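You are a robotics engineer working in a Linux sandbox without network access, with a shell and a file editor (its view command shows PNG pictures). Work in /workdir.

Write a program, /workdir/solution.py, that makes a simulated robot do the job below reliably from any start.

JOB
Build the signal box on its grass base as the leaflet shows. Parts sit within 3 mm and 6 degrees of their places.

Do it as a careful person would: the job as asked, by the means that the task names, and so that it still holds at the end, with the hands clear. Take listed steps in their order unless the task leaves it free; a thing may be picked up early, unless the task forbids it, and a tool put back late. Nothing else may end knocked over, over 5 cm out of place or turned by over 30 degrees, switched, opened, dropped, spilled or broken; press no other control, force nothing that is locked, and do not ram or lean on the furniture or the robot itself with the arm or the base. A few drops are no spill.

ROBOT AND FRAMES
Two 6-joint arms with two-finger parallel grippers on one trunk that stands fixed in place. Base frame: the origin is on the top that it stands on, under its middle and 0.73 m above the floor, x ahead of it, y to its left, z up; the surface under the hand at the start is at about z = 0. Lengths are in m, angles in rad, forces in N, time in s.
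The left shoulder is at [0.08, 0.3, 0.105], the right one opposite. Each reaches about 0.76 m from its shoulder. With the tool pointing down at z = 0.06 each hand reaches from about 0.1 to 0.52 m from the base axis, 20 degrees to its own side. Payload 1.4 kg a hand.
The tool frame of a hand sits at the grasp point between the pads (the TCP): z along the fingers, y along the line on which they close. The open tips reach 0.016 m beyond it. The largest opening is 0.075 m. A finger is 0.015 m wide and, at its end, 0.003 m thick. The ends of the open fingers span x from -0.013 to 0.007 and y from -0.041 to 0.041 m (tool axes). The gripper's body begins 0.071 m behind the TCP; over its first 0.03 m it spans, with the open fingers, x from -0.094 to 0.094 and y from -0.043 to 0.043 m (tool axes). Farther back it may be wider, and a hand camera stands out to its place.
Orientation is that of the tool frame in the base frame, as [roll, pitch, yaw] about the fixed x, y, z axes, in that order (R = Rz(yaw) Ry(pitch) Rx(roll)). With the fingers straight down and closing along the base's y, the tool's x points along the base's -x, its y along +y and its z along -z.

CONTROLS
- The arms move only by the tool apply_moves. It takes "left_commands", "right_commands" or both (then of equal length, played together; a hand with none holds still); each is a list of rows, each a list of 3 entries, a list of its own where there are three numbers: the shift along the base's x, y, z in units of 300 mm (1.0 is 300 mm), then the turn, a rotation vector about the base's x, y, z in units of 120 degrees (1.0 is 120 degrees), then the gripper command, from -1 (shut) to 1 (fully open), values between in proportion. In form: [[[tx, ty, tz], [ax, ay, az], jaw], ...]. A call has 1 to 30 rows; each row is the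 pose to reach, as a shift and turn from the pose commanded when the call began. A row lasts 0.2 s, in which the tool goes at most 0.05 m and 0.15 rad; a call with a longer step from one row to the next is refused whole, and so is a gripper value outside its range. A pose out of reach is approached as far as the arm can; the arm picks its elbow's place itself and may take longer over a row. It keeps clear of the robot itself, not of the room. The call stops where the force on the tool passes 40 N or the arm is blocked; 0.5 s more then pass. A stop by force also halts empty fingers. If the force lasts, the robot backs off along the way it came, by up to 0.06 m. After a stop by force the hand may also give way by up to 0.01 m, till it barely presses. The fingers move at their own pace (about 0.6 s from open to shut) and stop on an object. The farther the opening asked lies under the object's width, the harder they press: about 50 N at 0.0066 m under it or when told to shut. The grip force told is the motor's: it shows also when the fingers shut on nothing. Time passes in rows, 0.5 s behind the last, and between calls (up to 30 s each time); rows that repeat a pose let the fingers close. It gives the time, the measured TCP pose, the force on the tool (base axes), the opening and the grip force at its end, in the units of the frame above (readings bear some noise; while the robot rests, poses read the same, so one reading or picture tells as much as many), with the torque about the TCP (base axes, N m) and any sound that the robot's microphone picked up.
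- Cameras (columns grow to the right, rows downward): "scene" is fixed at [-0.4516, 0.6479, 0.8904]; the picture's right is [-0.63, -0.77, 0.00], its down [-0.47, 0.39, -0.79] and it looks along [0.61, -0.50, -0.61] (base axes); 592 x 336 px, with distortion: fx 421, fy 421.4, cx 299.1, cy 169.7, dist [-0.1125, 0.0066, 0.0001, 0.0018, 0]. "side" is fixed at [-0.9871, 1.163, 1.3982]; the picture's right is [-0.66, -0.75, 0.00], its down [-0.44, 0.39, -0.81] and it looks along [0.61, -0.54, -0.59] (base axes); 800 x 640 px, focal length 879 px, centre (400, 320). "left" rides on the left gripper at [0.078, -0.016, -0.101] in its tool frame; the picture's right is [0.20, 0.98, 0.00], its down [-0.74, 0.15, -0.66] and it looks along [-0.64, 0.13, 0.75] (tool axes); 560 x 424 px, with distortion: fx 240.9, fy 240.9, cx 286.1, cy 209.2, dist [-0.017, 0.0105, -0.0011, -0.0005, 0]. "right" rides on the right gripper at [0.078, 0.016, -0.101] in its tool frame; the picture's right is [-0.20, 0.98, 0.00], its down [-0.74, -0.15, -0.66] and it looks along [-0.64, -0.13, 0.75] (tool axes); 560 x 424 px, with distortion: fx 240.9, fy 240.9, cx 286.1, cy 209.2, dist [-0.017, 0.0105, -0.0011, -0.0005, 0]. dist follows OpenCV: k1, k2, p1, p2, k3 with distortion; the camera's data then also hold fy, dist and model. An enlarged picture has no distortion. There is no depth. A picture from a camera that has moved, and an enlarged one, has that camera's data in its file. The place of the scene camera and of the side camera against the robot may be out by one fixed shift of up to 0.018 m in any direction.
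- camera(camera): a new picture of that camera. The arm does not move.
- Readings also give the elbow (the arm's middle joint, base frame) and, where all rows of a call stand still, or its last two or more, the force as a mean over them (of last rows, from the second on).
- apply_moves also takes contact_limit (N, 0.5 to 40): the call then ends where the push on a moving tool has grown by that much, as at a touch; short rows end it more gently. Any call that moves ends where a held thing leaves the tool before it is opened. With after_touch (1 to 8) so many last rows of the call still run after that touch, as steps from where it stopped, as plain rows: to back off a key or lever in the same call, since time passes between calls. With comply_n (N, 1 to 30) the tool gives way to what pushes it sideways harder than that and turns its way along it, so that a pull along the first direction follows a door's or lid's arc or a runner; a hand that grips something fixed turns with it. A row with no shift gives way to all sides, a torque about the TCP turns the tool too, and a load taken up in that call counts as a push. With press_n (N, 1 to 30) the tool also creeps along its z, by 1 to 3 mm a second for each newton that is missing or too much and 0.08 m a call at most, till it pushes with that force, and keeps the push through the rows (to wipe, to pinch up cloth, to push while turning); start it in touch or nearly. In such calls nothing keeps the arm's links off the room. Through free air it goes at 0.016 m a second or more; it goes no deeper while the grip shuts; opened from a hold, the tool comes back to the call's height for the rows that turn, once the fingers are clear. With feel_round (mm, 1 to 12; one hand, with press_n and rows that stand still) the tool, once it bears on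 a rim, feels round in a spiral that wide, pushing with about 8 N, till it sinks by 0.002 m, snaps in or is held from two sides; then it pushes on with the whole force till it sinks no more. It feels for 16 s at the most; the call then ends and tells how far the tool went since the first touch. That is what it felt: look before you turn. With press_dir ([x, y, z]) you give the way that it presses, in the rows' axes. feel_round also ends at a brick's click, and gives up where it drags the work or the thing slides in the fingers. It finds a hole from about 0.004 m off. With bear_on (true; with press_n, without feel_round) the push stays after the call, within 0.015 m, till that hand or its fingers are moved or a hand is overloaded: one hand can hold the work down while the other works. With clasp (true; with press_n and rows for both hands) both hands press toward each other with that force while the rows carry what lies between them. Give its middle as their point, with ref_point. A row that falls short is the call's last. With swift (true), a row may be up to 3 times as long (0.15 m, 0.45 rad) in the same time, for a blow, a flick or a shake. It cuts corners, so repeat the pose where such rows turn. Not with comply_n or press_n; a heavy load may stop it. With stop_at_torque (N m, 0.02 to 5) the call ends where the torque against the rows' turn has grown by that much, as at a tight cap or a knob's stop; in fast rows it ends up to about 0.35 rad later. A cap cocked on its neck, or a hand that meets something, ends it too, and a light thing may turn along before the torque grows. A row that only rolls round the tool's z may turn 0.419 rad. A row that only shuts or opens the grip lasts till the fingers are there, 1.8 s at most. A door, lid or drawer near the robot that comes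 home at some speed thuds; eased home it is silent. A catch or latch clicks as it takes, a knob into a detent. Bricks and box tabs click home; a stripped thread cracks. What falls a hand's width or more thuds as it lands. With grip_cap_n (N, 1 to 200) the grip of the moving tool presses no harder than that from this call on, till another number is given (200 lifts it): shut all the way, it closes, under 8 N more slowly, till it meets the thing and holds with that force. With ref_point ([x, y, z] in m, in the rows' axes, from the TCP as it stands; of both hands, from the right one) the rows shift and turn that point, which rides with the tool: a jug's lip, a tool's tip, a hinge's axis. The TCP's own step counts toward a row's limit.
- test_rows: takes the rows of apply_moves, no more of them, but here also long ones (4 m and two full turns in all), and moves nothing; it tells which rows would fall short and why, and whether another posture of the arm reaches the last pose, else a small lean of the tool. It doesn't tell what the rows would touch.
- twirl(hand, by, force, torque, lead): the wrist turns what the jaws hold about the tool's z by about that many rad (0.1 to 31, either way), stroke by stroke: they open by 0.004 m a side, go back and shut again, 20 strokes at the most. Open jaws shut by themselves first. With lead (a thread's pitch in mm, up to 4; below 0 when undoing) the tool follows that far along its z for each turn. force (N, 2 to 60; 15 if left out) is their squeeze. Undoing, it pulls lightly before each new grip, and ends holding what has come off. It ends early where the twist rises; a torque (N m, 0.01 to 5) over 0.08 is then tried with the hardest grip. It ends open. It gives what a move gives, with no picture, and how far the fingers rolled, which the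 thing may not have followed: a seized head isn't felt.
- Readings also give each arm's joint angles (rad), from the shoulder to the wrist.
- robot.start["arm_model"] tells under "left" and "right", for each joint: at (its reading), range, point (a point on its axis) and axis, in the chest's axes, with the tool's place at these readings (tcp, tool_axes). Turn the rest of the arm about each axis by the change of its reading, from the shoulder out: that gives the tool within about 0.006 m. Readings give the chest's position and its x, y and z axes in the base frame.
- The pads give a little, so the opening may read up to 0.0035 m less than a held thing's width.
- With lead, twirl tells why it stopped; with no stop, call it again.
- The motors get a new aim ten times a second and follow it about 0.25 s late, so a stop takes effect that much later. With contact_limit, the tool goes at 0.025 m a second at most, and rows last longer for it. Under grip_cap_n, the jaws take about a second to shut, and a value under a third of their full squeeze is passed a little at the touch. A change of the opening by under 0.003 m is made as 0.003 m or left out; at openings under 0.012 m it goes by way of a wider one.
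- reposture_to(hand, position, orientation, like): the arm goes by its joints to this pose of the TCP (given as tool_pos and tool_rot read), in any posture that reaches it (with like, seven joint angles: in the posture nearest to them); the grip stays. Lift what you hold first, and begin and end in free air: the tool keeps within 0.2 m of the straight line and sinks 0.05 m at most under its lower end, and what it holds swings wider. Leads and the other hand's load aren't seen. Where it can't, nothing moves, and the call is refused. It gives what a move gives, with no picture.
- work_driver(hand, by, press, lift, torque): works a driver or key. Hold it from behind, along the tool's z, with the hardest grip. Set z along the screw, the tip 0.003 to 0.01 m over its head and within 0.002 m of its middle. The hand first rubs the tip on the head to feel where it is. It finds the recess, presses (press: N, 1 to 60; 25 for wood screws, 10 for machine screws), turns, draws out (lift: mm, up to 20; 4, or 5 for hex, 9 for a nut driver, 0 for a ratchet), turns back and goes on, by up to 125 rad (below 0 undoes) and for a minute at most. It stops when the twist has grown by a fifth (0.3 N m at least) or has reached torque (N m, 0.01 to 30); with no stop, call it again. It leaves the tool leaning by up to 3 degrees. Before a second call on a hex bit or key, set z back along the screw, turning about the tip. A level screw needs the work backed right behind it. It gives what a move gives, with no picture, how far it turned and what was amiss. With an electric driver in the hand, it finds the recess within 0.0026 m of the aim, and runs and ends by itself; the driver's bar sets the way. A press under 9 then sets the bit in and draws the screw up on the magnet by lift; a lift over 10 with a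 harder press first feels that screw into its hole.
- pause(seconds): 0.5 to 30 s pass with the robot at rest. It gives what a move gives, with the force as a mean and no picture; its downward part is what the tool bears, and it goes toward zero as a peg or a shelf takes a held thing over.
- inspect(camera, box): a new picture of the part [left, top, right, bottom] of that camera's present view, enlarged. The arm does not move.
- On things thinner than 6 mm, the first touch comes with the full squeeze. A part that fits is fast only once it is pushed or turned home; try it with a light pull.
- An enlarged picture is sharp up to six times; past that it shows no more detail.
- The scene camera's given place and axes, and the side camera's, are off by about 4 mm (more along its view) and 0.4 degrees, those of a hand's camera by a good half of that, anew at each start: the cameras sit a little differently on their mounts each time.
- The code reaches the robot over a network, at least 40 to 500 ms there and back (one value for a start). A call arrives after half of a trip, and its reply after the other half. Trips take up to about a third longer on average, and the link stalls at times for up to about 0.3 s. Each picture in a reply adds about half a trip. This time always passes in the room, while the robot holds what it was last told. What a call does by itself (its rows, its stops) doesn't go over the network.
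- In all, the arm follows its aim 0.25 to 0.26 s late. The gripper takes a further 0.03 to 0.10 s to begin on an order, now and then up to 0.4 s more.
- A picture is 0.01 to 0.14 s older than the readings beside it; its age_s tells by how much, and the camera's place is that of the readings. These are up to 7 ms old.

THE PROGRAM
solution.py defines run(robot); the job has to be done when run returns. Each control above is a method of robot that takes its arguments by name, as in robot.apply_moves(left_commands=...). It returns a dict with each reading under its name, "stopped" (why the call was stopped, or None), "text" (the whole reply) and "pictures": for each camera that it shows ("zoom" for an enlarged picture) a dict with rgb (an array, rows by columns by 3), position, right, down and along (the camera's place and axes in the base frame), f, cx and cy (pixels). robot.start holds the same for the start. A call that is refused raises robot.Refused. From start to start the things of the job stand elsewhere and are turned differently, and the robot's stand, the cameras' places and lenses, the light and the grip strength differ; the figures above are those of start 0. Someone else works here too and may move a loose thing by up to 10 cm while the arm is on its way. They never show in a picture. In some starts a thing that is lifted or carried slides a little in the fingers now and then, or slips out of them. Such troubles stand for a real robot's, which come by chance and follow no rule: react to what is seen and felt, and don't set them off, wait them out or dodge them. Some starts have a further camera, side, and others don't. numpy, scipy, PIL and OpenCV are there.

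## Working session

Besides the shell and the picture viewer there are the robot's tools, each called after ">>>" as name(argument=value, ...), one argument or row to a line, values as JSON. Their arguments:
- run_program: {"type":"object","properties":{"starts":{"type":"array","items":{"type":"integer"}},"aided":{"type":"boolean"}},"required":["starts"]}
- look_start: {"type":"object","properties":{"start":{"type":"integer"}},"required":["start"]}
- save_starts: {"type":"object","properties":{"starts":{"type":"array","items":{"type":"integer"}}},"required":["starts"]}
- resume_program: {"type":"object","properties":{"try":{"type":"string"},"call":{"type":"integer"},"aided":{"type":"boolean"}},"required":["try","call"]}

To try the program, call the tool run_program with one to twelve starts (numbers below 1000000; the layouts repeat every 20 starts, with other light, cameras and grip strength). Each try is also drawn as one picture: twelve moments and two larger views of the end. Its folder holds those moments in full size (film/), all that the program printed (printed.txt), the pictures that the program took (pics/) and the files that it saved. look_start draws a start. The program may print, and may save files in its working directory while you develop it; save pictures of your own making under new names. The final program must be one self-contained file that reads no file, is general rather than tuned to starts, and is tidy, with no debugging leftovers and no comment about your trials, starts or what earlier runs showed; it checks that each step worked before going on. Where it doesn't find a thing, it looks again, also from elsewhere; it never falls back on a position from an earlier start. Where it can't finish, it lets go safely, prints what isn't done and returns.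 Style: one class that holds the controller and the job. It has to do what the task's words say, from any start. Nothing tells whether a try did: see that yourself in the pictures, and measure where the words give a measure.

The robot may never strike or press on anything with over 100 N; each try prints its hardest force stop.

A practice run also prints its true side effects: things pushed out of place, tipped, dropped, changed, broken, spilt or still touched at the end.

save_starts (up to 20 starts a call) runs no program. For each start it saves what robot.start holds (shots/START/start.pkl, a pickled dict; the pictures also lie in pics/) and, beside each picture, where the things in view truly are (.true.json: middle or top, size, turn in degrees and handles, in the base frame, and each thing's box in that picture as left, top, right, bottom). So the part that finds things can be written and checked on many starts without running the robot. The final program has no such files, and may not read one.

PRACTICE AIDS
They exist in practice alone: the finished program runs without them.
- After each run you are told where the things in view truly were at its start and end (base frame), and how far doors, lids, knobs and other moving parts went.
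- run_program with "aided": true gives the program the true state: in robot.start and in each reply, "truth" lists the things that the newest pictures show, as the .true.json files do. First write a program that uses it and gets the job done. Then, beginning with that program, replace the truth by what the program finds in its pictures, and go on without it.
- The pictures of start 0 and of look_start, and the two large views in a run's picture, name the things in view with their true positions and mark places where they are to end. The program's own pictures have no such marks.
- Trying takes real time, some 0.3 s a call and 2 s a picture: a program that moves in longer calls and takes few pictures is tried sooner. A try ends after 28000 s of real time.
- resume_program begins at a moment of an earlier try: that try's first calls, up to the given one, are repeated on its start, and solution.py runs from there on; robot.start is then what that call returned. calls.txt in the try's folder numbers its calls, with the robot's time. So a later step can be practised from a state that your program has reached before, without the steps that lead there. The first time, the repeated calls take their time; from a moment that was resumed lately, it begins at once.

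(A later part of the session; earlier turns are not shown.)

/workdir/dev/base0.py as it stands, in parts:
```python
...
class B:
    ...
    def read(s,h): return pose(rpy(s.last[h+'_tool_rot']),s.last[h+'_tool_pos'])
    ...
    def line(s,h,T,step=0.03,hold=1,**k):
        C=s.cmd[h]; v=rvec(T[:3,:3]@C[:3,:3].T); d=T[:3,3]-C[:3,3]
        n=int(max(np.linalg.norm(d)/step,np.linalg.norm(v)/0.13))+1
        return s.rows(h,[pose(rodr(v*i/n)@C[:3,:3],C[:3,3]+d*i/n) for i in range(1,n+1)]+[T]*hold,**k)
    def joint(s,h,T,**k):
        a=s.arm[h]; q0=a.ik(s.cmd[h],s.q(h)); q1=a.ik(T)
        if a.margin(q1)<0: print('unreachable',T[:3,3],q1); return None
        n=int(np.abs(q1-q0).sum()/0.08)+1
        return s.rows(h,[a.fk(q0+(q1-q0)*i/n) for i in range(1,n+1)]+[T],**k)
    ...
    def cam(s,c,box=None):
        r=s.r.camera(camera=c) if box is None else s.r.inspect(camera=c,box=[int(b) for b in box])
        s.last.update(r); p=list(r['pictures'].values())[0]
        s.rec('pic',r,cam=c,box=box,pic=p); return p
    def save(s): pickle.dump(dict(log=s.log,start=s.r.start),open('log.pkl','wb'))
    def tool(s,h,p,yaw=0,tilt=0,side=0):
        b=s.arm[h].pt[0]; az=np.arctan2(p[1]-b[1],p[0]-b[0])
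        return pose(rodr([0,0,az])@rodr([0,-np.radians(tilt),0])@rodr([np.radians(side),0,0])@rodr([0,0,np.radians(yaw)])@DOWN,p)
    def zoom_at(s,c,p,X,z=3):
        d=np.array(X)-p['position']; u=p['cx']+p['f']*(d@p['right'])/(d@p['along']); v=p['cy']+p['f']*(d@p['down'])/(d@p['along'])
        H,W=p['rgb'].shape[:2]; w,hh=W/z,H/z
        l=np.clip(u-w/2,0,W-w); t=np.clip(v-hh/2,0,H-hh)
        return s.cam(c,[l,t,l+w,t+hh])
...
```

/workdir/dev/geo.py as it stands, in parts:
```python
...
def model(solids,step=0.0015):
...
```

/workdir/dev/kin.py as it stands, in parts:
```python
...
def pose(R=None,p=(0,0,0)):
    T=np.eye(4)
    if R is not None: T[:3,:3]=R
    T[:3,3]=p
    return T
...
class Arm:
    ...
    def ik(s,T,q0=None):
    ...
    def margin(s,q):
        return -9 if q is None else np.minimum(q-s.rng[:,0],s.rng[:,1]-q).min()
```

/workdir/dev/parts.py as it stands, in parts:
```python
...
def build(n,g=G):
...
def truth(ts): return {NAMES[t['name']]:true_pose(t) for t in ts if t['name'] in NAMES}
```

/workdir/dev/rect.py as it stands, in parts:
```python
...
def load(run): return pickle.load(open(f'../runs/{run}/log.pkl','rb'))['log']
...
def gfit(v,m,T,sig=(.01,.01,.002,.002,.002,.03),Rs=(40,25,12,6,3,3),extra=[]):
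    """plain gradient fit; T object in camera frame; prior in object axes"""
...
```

View /workdir/pics/a.png

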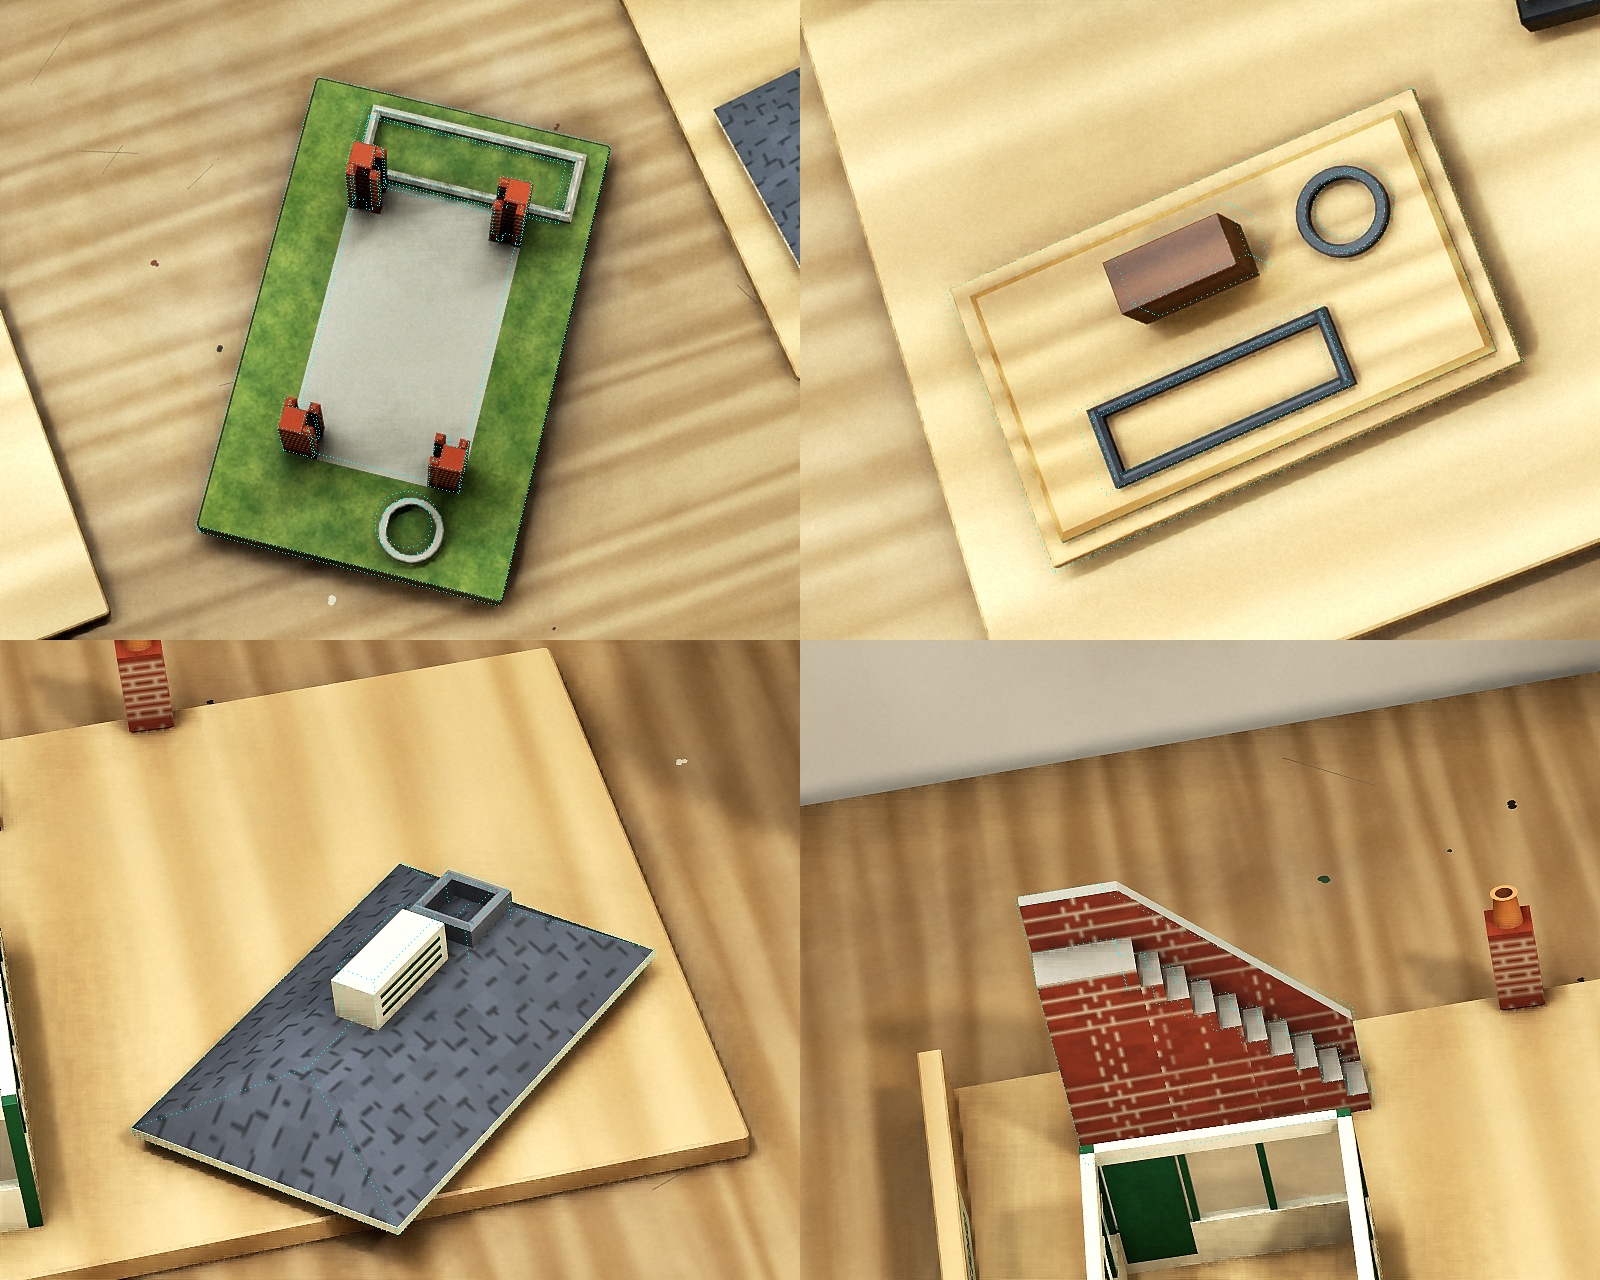

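```bash
cd /workdir/dev; cat > e5.py <<'E'
def run(robot):
    s=B(robot); rng=np.random.default_rng(int(robot.start['pictures']['scene']['rgb'].sum()))
    s.line('right',s.tool('right',[0.36,-0.3,0.2],tilt=25)); s.joint('right',s.tool('right',[0.3,-0.42,0.22],tilt=25))
    p=s.read('left')[:3,3].copy(); p[2]=0.2; p[0]=min(p[0],0.36); s.line('left',s.tool('left',p,tilt=25))
    T={t['name']:t for t in robot.start['truth']}
    for h,names in (('left',['signal box base','door wall','window wall','cabin floor','lever frame','iron stove']),('right',['signal box base','glazed cabin','brick staircase','slate roof','brick chimney','water butt'])):
        sg=1 if h=='left' else -1
        for y in (0.15,0.4):
            s.joint(h,s.tool(h,[0.27,sg*y,0.24],tilt=25)); s.cam(h); s.log[-1]['name']='survey'
            T.update({t['name']:t for t in s.last['truth']})
        for n in names:
            if n not in T: continue
            k=0;tries=0
            while k<2 and tries<400:
                tries+=1; bc=np.array(T[n]['centre'])
                R=s.tool(h,bc,yaw=rng.uniform(-115,115),tilt=rng.uniform(-5,45),side=rng.uniform(-35,35))[:3,:3]
                d=R@np.array([-0.33,0,0.94]); dist=rng.uniform(0.17,0.25); pc=bc-d*dist
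                Tt=pose(R,pc-R@[0.078,0,-0.101])
                if Tt[2,3]<0.125 or pc[2]<0.15 or Tt[0,3]>0.43 or (Tt@[-0.1,0,-0.2,1])[0]>0.52 or (Tt@[-0.1,0,-0.07,1])[2]<0.12 or s.arm[h].margin(s.arm[h].ik(Tt))<0.05: continue
                k+=1; s.joint(h,Tt); p=s.cam(h); s.log[-1]['name']='wide'
                T.update({t['name']:t for t in s.last['truth']})
                s.zoom_at(h,p,T[n]['centre'],float(np.clip(424/(241*(np.linalg.norm(T[n]['size'])/dist+0.2)),1.5,4))); s.log[-1]['name']=n
        s.joint(h,s.tool(h,[0.25,sg*0.42,0.22],tilt=25))
    s.save()
E
cat kin.py base0.py e5.py > ../solution.py
cat > pfit.py <<'E'
from rect import *
import json,os
def allviews(runs):
    for run in runs:
        last=None; tr={}
        for d in load(run):
            if 'time' in d: last=d
            tr=dict(tr); tr.update(truth(d.get('truth',[])))
            if 'pic' in d: yield run,d,last,tr
def sample_pos(solids,ref):
    return np.array([solids[k]['P'][a]*(1-t)+solids[k]['P'][b]*t for k,a,b,t in ref])
def pfit(n,data,g,Rs=(6,6,4,3,2)):
    for R in Rs:
        m=model(build(n,g)); X0=m['X']; dX={}
        for k in g:
            g2=dict(g); g2[k]+=0.01; d=(sample_pos(build(n,g2),m['ref'])-X0)/0.01
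            if np.abs(d).max()>1e-9: dX[k]=d
        keys=list(dX); A=np.eye(len(keys))*0.5; b=np.zeros(len(keys)); rs=[]
        for D in data:
            D['T'],e=gfit(D['v'],m,D['T'],sig=D['sig'],Rs=(R,),extra=D['extra'])
            if e is None: continue
            w=e['w']/(1+(e['r']/max(.7,R/3))**2)**2; Jp=np.array([(dX[k][e['i']]*e['a']).sum(1) for k in keys]).T; Jx=e['J']
            D['q']=np.mean((np.abs(e['r'])<1.5)*(e['w']>0.1))
            Hxx=Jx.T@(w[:,None]*Jx)+np.diag(1/np.array(D['sig'])**2); Hxp=Jx.T@(w[:,None]*Jp)
            A+=Jp.T@(w[:,None]*Jp)-Hxp.T@np.linalg.solve(Hxx,Hxp); b+=Jp.T@(w*e['r'])-Hxp.T@np.linalg.solve(Hxx,Jx.T@(w*e['r']))
        for k,x in zip(keys,np.linalg.solve(A,b)): g[k]+=1.3*x
    print(n,len(data),'q %.2f'%np.mean([D['q'] for D in data]),' '.join('%s=%.1f'%(k,g[k]) for k in keys))
E
```

```text
(no output)
```

>>> run_program(
  starts=[100,105,106,111,113],
  aided=true,
)

```text
start 100: the program ran to its end; ended at 218 s after 100 calls; force stops 0; side effects: none; picture: runs/008_start100/film.png
truly, at the start (base frame, m): signal box base middle [0.298, -0.044, 0.035], turned -161.0 degrees; brick staircase middle [0.407, -0.414, 0.047], turned -88.0 degrees; window wall middle [0.389, 0.287, 0.035], turned -90.0 degrees; long plain wall middle [0.442, 0.287, 0.035], turned -90.0 degrees; door wall middle [0.414, 0.193, 0.035], turned 0.0 degrees; short plain wall middle [0.414, 0.143, 0.035], turned 0.0 degrees; cabin floor middle [0.262, 0.277, 0.025], turned -87.0 degrees; lever frame middle [0.312, 0.157, 0.023], turned -96.0 degrees; iron stove middle [0.327, 0.345, 0.025], turned -27.0 degrees; glazed cabin middle [0.399, -0.263, 0.03], turned -26.0 degrees; slate roof middle [0.242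, -0.288, 0.028], turned -171.0 degrees; brick chimney middle [0.428, -0.366, 0.027], turned 160.0 degrees; water butt middle [0.271, -0.443, 0.021], turned 151.0 degrees; signal box roof board middle [0.333, -0.328, 0.013], turned -88.0 degrees; signal box wall board middle [0.334, 0.235, 0.013], turned -90.0 degrees; signal box leaflet middle [0.628, -0.07, 0.133], turned -89.0 degrees
truly, at the end (base frame, m): signal box base middle [0.364, -0.091, 0.035], turned -164.0 degrees; brick staircase middle [0.407, -0.414, 0.047], turned -88.0 degrees; window wall middle [0.389, 0.287, 0.035], turned -90.0 degrees; long plain wall middle [0.442, 0.287, 0.035], turned -90.0 degrees; door wall middle [0.414, 0.193, 0.035], turned 0.0 degrees; short plain wall middle [0.414, 0.143, 0.035], turned 0.0 degrees; cabin floor middle [0.262, 0.277, 0.025], turned -87.0 degrees; lever frame middle [0.312, 0.157, 0.023], turned -96.0 degrees; iron stove middle [0.327, 0.345, 0.025], turned -27.0 degrees; glazed cabin middle [0.399, -0.263, 0.03], turned -26.0 degrees; slate roof middle [0.242, -0.288, 0.028], turned -171.0 degrees; brick chimney middle [0.428, -0.366, 0.027], turned 160.0 degrees; water butt middle [0.271, -0.443, 0.021], turned 151.0 degrees; signal box roof board middle [0.333, -0.328, 0.013], turned -88.0 degrees; signal box wall board middle [0.334, 0.235, 0.013], turned -90.0 degrees; green plug middle [0.264, 0.704, 0.007], turned -90.0 degrees

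start 105: the program ran to its end; ended at 236 s after 98 calls; force stops 0; side effects: none; picture: runs/008_start105/film.png
truly, at the start (base frame, m): signal box base middle [0.332, -0.047, 0.035], turned 156.0 degrees; brick staircase middle [0.402, -0.403, 0.047], turned -91.0 degrees; window wall middle [0.389, 0.287, 0.035], turned -90.0 degrees; long plain wall middle [0.442, 0.287, 0.035], turned -90.0 degrees; door wall middle [0.414, 0.193, 0.035], turned 0.0 degrees; short plain wall middle [0.414, 0.143, 0.035], turned 0.0 degrees; cabin floor middle [0.262, 0.277, 0.025], turned -87.0 degrees; lever frame middle [0.312, 0.157, 0.023], turned -96.0 degrees; iron stove middle [0.234, 0.155, 0.025], turned -90.0 degrees; glazed cabin middle [0.405, -0.234, 0.03], turned -39.0 degrees; slate roof middle [0.245, -0.258, 0.028], turned 5.0 degrees; brick chimney middle [0.364, -0.47, 0.007], turned 132.0 degrees; water butt middle [0.198, -0.392, 0.021], turned 148.0 degrees; signal box wall board middle [0.334, 0.235, 0.013], turned -90.0 degrees; signal box roof board middle [0.333, -0.314, 0.013], turned -91.0 degrees; signal box leaflet middle [0.618, 0.048, 0.133], turned -94.0 degrees
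truly, at the end (base frame, m): signal box base middle [0.332, -0.047, 0.035], turned 156.0 degrees; brick staircase middle [0.402, -0.403, 0.047], turned -91.0 degrees; window wall middle [0.389, 0.287, 0.035], turned -90.0 degrees; long plain wall middle [0.442, 0.287, 0.035], turned -90.0 degrees; door wall middle [0.414, 0.193, 0.035], turned 0.0 degrees; short plain wall middle [0.414, 0.143, 0.035], turned 0.0 degrees; cabin floor middle [0.262, 0.277, 0.025], turned -87.0 degrees; lever frame middle [0.312, 0.157, 0.023], turned -96.0 degrees; iron stove middle [0.234, 0.155, 0.025], turned -90.0 degrees; glazed cabin middle [0.405, -0.234, 0.03], turned -39.0 degrees; slate roof middle [0.245, -0.258, 0.028], turned 5.0 degrees; water butt middle [0.269, -0.394, 0.021], turned 151.0 degrees; signal box wall board middle [0.334, 0.235, 0.013], turned -90.0 degrees; signal box roof board middle [0.333, -0.314, 0.013], turned -91.0 degrees; green plug middle [0.264, 0.704, 0.007], turned -90.0 degrees; yellow plug middle [0.348, 0.698, 0.007], turned -90.0 degrees
right hand out of reach, approached as far as the arm can row 18 (row 18: the arm would meet the robot's body; short by 0.005 m and 0.035 rad)
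right hand out of reach, approached as far as the arm can row 2 (row 2: the arm would meet the robot's body; short by 0.001 m and 0.087 rad)
right hand out of reach, approached as far as the arm can row 23 (row 23: joint 6 at its end (1 is at the shoulder); short by 0.005 m and 0.035 rad)
right hand out of reach, approached as far as the arm can row 2 (row 2: joint 6 at its end (1 is at the shoulder); short by 0.005 m and 0.035 rad)

start 106: the program ran to its end; ended at 257 s after 104 calls; force stops 0; side effects: none; picture: runs/008_start106/film.png
truly, at the start (base frame, m): signal box base middle [0.248, 0.103, 0.035], turned -72.0 degrees; brick staircase middle [0.403, -0.263, 0.047], turned -87.0 degrees; window wall middle [0.393, 0.44, 0.035], turned -92.0 degrees; long plain wall middle [0.446, 0.439, 0.035], turned -92.0 degrees; door wall middle [0.416, 0.346, 0.035], turned -2.0 degrees; short plain wall middle [0.414, 0.296, 0.035], turned -2.0 degrees; cabin floor middle [0.266, 0.434, 0.025], turned -89.0 degrees; lever frame middle [0.313, 0.313, 0.023], turned -98.0 degrees; iron stove middle [0.235, 0.313, 0.025], turned -92.0 degrees; glazed cabin middle [0.43, -0.095, 0.03], turned -88.0 degrees; slate roof middle [0.254, -0.144, 0.028], turned -83.0 degrees; brick chimney middle [0.355, -0.323, 0.007], turned -14.0 degrees; water butt middle [0.15, -0.226, 0.01], turned 149.0 degrees; signal box wall board middle [0.337, 0.39, 0.013], turned -92.0 degrees; signal box roof board middle [0.328, -0.179, 0.013], turned -87.0 degrees; signal box leaflet middle [0.615, 0.121, 0.133], turned -92.0 degrees
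truly, at the end (base frame, m): signal box base middle [0.248, 0.103, 0.035], turned -72.0 degrees; brick staircase middle [0.403, -0.263, 0.047], turned -87.0 degrees; window wall middle [0.393, 0.44, 0.035], turned -92.0 degrees; long plain wall middle [0.446, 0.439, 0.035], turned -92.0 degrees; door wall middle [0.416, 0.346, 0.035], turned -2.0 degrees; short plain wall middle [0.414, 0.296, 0.035], turned -2.0 degrees; cabin floor middle [0.266, 0.434, 0.025], turned -89.0 degrees; lever frame middle [0.313, 0.313, 0.023], turned -98.0 degrees; iron stove middle [0.235, 0.313, 0.025], turned -92.0 degrees; glazed cabin middle [0.43, -0.095, 0.03], turned -88.0 degrees; slate roof middle [0.254, -0.144, 0.028], turned -83.0 degrees; brick chimney middle [0.355, -0.323, 0.007], turned -14.0 degrees; water butt middle [0.15, -0.226, 0.01], turned 149.0 degrees; signal box wall board middle [0.337, 0.39, 0.013], turned -92.0 degrees; signal box roof board middle [0.328, -0.179, 0.013], turned -87.0 degrees

start 111: the program ran to its end; ended at 251 s after 101 calls; force stops 0; side effects: none; picture: runs/008_start111/film.png
truly, at the start (base frame, m): signal box base middle [0.36, 0.032, 0.035], turned 161.0 degrees; brick staircase middle [0.404, -0.311, 0.047], turned -90.0 degrees; window wall middle [0.389, 0.387, 0.035], turned -90.0 degrees; long plain wall middle [0.442, 0.387, 0.035], turned -90.0 degrees; door wall middle [0.414, 0.293, 0.035], turned 0.0 degrees; short plain wall middle [0.414, 0.243, 0.035], turned 0.0 degrees; cabin floor middle [0.262, 0.377, 0.025], turned -87.0 degrees; lever frame middle [0.312, 0.257, 0.023], turned -96.0 degrees; iron stove middle [0.29, 0.184, 0.017], turned 2.0 degrees; glazed cabin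 middle [0.383, -0.164, 0.03], turned 99.0 degrees; slate roof middle [0.243, -0.202, 0.028], turned 59.0 degrees; brick chimney middle [0.307, -0.368, 0.007], turned -51.0 degrees; water butt middle [0.108, -0.15, 0.013], turned -8.0 degrees; signal box wall board middle [0.334, 0.335, 0.013], turned -90.0 degrees; signal box roof board middle [0.334, -0.222, 0.013], turned -90.0 degrees; signal box leaflet middle [0.628, -0.003, 0.133], turned -91.0 degrees
truly, at the end (base frame, m): signal box base middle [0.36, 0.032, 0.035], turned 161.0 degrees; brick staircase middle [0.404, -0.311, 0.047], turned -90.0 degrees; window wall middle [0.389, 0.387, 0.035], turned -90.0 degrees; long plain wall middle [0.442, 0.387, 0.035], turned -90.0 degrees; door wall middle [0.414, 0.293, 0.035], turned 0.0 degrees; short plain wall middle [0.414, 0.243, 0.035], turned 0.0 degrees; cabin floor middle [0.262, 0.377, 0.025], turned -87.0 degrees; lever frame middle [0.312, 0.257, 0.023], turned -96.0 degrees; iron stove middle [0.29, 0.184, 0.017], turned 2.0 degrees; glazed cabin middle [0.383, -0.164, 0.03], turned 99.0 degrees; slate roof middle [0.243, -0.202, 0.028], turned 59.0 degrees; brick chimney middle [0.307, -0.368, 0.007], turned -51.0 degrees; water butt middle [0.108, -0.15, 0.013], turned -8.0 degrees; signal box wall board middle [0.334, 0.335, 0.013], turned -90.0 degrees; signal box roof board middle [0.334, -0.222, 0.013], turned -90.0 degrees; green plug middle [0.264, 0.804, 0.007], turned -90.0 degrees
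right hand out of reach, approached as far as the arm can row 3 (row 3: the arm would meet the robot's body; short by 0.002 m and 0.052 rad)

start 113: the program ran to its end; ended at 234 s after 99 calls; force stops 1, the hardest at 41 N; side effects: pressed on wallx- with the arm or base; picture: runs/008_start113/film.png
truly, at the start (base frame, m): signal box base middle [0.354, 0.165, 0.035], turned -90.0 degrees; brick staircase middle [0.404, -0.203, 0.047], turned -90.0 degrees; window wall middle [0.384, 0.496, 0.035], turned -86.0 degrees; long plain wall middle [0.437, 0.499, 0.035], turned -86.0 degrees; door wall middle [0.415, 0.404, 0.035], turned 4.0 degrees; short plain wall middle [0.418, 0.354, 0.035], turned 4.0 degrees; cabin floor middle [0.258, 0.478, 0.025], turned -83.0 degrees; lever frame middle [0.316, 0.361, 0.023], turned -92.0 degrees; iron stove middle [0.238, 0.354, 0.025], turned -86.0 degrees; glazed cabin middle [0.43, -0.08, 0.03], turned 97.0 degrees; slate roof middle [0.28, -0.103, 0.028], turned 6.0 degrees; brick chimney middle [0.501, -0.183, 0.019], turned 98.0 degrees; water butt middle [0.124, -0.185, 0.013], turned 7.0 degrees; signal box wall board middle [0.333, 0.44, 0.013], turned -86.0 degrees; signal box roof board middle [0.334, -0.115, 0.013], turned -90.0 degrees; signal box leaflet middle [0.619, 0.127, 0.133], turned -92.0 degrees
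truly, at the end (base frame, m): signal box base middle [0.354, 0.165, 0.035], turned -90.0 degrees; brick staircase middle [0.404, -0.203, 0.047], turned -90.0 degrees; window wall middle [0.384, 0.496, 0.035], turned -86.0 degrees; long plain wall middle [0.437, 0.499, 0.035], turned -86.0 degrees; door wall middle [0.415, 0.404, 0.035], turned 4.0 degrees; short plain wall middle [0.418, 0.354, 0.035], turned 4.0 degrees; cabin floor middle [0.258, 0.478, 0.025], turned -83.0 degrees; lever frame middle [0.316, 0.361, 0.023], turned -92.0 degrees; iron stove middle [0.238, 0.354, 0.025], turned -86.0 degrees; glazed cabin middle [0.43, -0.08, 0.03], turned 97.0 degrees; slate roof middle [0.28, -0.103, 0.028], turned 6.0 degrees; brick chimney middle [0.501, -0.183, 0.019], turned 98.0 degrees; water butt middle [0.124, -0.185, 0.013], turned 7.0 degrees; signal box wall board middle [0.333, 0.44, 0.013], turned -86.0 degrees; signal box roof board middle [0.334, -0.115, 0.013], turned -90.0 degrees
STOP stopped in row 10 (right hand): the arm was blocked (forearm on something outside); the commanded pose is now the measured one
STOP stopped in row 17 (right hand): the force on the tool passed its limit at 41 N (the readings are from after the stop); the commanded pose is now the measured one
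STOP stopped in row 21 (right hand): the arm was blocked (forearm on something outside); the commanded pose is now the measured one
STOP stopped in row 9 (right hand): the arm was blocked (forearm on something outside); the commanded pose is now the measured one
STOP stopped in row 5 (right hand): the arm was blocked (forearm on something outside); the commanded pose is now the measured one
```

```bash
cd /workdir; ls; ls dev runs; wc -l dev/*.py; cat dev/kin.py dev/base0.py
```

```text
dev
lst.py
lst.txt
pics
runs
shots
solution.py
start0
dev:
base0.py
e1.py
e2.py
e3.py
e4.py
e5.py
geo.py
kin.py
mont.py
parts.py
pfit.py
rect.py
t1.py
t2.py
t3.py

runs:
002_start1
003_start1
004_start10
005_start16
005_start3
005_start7
005_start8
006_start7
006_start8
007_start8
008_start100
008_start105
008_start106
008_start111
008_start113
   48 dev/base0.py
   19 dev/e1.py
   16 dev/e2.py
   37 dev/e3.py
   13 dev/e4.py
   24 dev/e5.py
   97 dev/geo.py
   46 dev/kin.py
   13 dev/mont.py
   48 dev/parts.py
   27 dev/pfit.py
   56 dev/rect.py
   20 dev/t1.py
    8 dev/t2.py
   22 dev/t3.py
  494 total
import numpy as np, cv2
from scipy.spatial.transform import Rotation as Rot
def rodr(v):
    return cv2.Rodrigues(np.asarray(v,float).reshape(3,1))[0]
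def rvec(R):
    return Rot.from_matrix(R).as_rotvec()
def pose(R=None,p=(0,0,0)):
    T=np.eye(4)
    if R is not None: T[:3,:3]=R
    T[:3,3]=p
    return T
def inv(T):
    return pose(T[:3,:3].T,-T[:3,:3].T@T[:3,3])
def rpy(r): return Rot.from_euler('xyz',r).as_matrix()
DOWN=np.diag([-1.,1,-1])
J=[0,1,3,4,5,6]
class Arm:
    def __init__(s,start,h):
        m=start['arm_model'][h]; c=np.array(start['chest position'])
        s.at=np.array(m['at'])[J]; s.rng=np.array(m['range'])[J]
        s.pt=np.array(m['point'])[J]+c; ax=np.array(m['axis'])[J]; s.ax=ax/np.linalg.norm(ax,axis=1)[:,None]
        U,_,V=np.linalg.svd(np.array(m['tool_axes']).T)
        s.T0=pose(U@V,np.array(m['tcp'])+c)
    def fk(s,q,jac=False):
        T=np.eye(4); P=[];A=[]
        for i in range(6):
            P.append(T[:3,:3]@s.pt[i]+T[:3,3]);A.append(T[:3,:3]@s.ax[i])
            R=rodr(s.ax[i]*(q[i]-s.at[i])); T=T@pose(R,s.pt[i]-R@s.pt[i])
        T=T@s.T0
        if not jac: return T
        A=np.array(A);P=np.array(P)
        return T,np.r_[np.cross(A,T[:3,3]-P).T,A.T],P
    def ik(s,T,q0=None):
        if q0 is None:
            q0=s.at.copy(); d=T[:3,3]-s.pt[0]; q0[0]=np.arctan2(d[1],d[0])*s.ax[0,2]
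        q=np.array(q0,float)
        for it in range(60):
            F,Jm,_=s.fk(q,True)
            e=np.r_[T[:3,3]-F[:3,3],0.2*rvec(T[:3,:3]@F[:3,:3].T)]
            if np.abs(e).max()<1e-5: return q
            Jm[3:]*=0.2
            d=Jm.T@np.linalg.solve(Jm@Jm.T+1e-5*np.eye(6),e)
            q+=d/max(1,np.abs(d).max()/0.5)
        return None
    def margin(s,q):
        return -9 if q is None else np.minimum(q-s.rng[:,0],s.rng[:,1]-q).min()
import pickle, time
class B:
    def __init__(s,robot):
        s.r=robot; s.last=dict(robot.start); s.arm={h:Arm(robot.start,h) for h in('left','right')}
        s.cmd={h:s.read(h) for h in s.arm}; s.jaw={h:1. for h in s.arm}; s.log=[]; s.n=0
    def read(s,h): return pose(rpy(s.last[h+'_tool_rot']),s.last[h+'_tool_pos'])
    def q(s,h): return np.array(s.last[h+'_joint angles'])[J]
    def rec(s,kind,r,**k):
        s.n+=1
        d={a:b for a,b in r.items() if a not in('pictures',)}
        d.update(kind=kind,n=s.n,cmd={h:s.cmd[h].copy() for h in s.cmd},**k); s.log.append(d)
    def rows(s,h,Ts,jaw=None,**k):
        if jaw is not None: s.jaw[h]=jaw
        for i in range(0,len(Ts),30):
            C=s.cmd[h]
            rows=[[((T[:3,3]-C[:3,3])/0.3).tolist(),(rvec(T[:3,:3]@C[:3,:3].T)/np.radians(120)).tolist(),s.jaw[h]] for T in Ts[i:i+30]]
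            r=s.r.apply_moves(**{h+'_commands':rows},**k); s.last.update(r); s.cmd[h]=Ts[i:i+30][-1].copy()
            s.rec('move',r,h=h)
            if r['stopped']: print('STOP',r['stopped']); s.cmd[h]=s.read(h); return r
            for a in r:
                if 'reach' in a: print(a,r[a])
        return r
    def line(s,h,T,step=0.03,hold=1,**k):
        C=s.cmd[h]; v=rvec(T[:3,:3]@C[:3,:3].T); d=T[:3,3]-C[:3,3]
        n=int(max(np.linalg.norm(d)/step,np.linalg.norm(v)/0.13))+1
        return s.rows(h,[pose(rodr(v*i/n)@C[:3,:3],C[:3,3]+d*i/n) for i in range(1,n+1)]+[T]*hold,**k)
    def joint(s,h,T,**k):
        a=s.arm[h]; q0=a.ik(s.cmd[h],s.q(h)); q1=a.ik(T)
        if a.margin(q1)<0: print('unreachable',T[:3,3],q1); return None
        n=int(np.abs(q1-q0).sum()/0.08)+1
        return s.rows(h,[a.fk(q0+(q1-q0)*i/n) for i in range(1,n+1)]+[T],**k)
    def err(s,h,T=None):
        T=s.cmd[h] if T is None else T
        M=s.read(h); return np.r_[(M[:3,3]-T[:3,3])*1000,np.degrees(rvec(M[:3,:3]@T[:3,:3].T))]
    def cam(s,c,box=None):
        r=s.r.camera(camera=c) if box is None else s.r.inspect(camera=c,box=[int(b) for b in box])
        s.last.update(r); p=list(r['pictures'].values())[0]
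        s.rec('pic',r,cam=c,box=box,pic=p); return p
    def save(s): pickle.dump(dict(log=s.log,start=s.r.start),open('log.pkl','wb'))
    def tool(s,h,p,yaw=0,tilt=0,side=0):
        b=s.arm[h].pt[0]; az=np.arctan2(p[1]-b[1],p[0]-b[0])
        return pose(rodr([0,0,az])@rodr([0,-np.radians(tilt),0])@rodr([np.radians(side),0,0])@rodr([0,0,np.radians(yaw)])@DOWN,p)
    def zoom_at(s,c,p,X,z=3):
        d=np.array(X)-p['position']; u=p['cx']+p['f']*(d@p['right'])/(d@p['along']); v=p['cy']+p['f']*(d@p['down'])/(d@p['along'])
        H,W=p['rgb'].shape[:2]; w,hh=W/z,H/z
        l=np.clip(u-w/2,0,W-w); t=np.clip(v-hh/2,0,H-hh)
        return s.cam(c,[l,t,l+w,t+hh])
np.set_printoptions(precision=2,suppress=True,linewidth=200)
```

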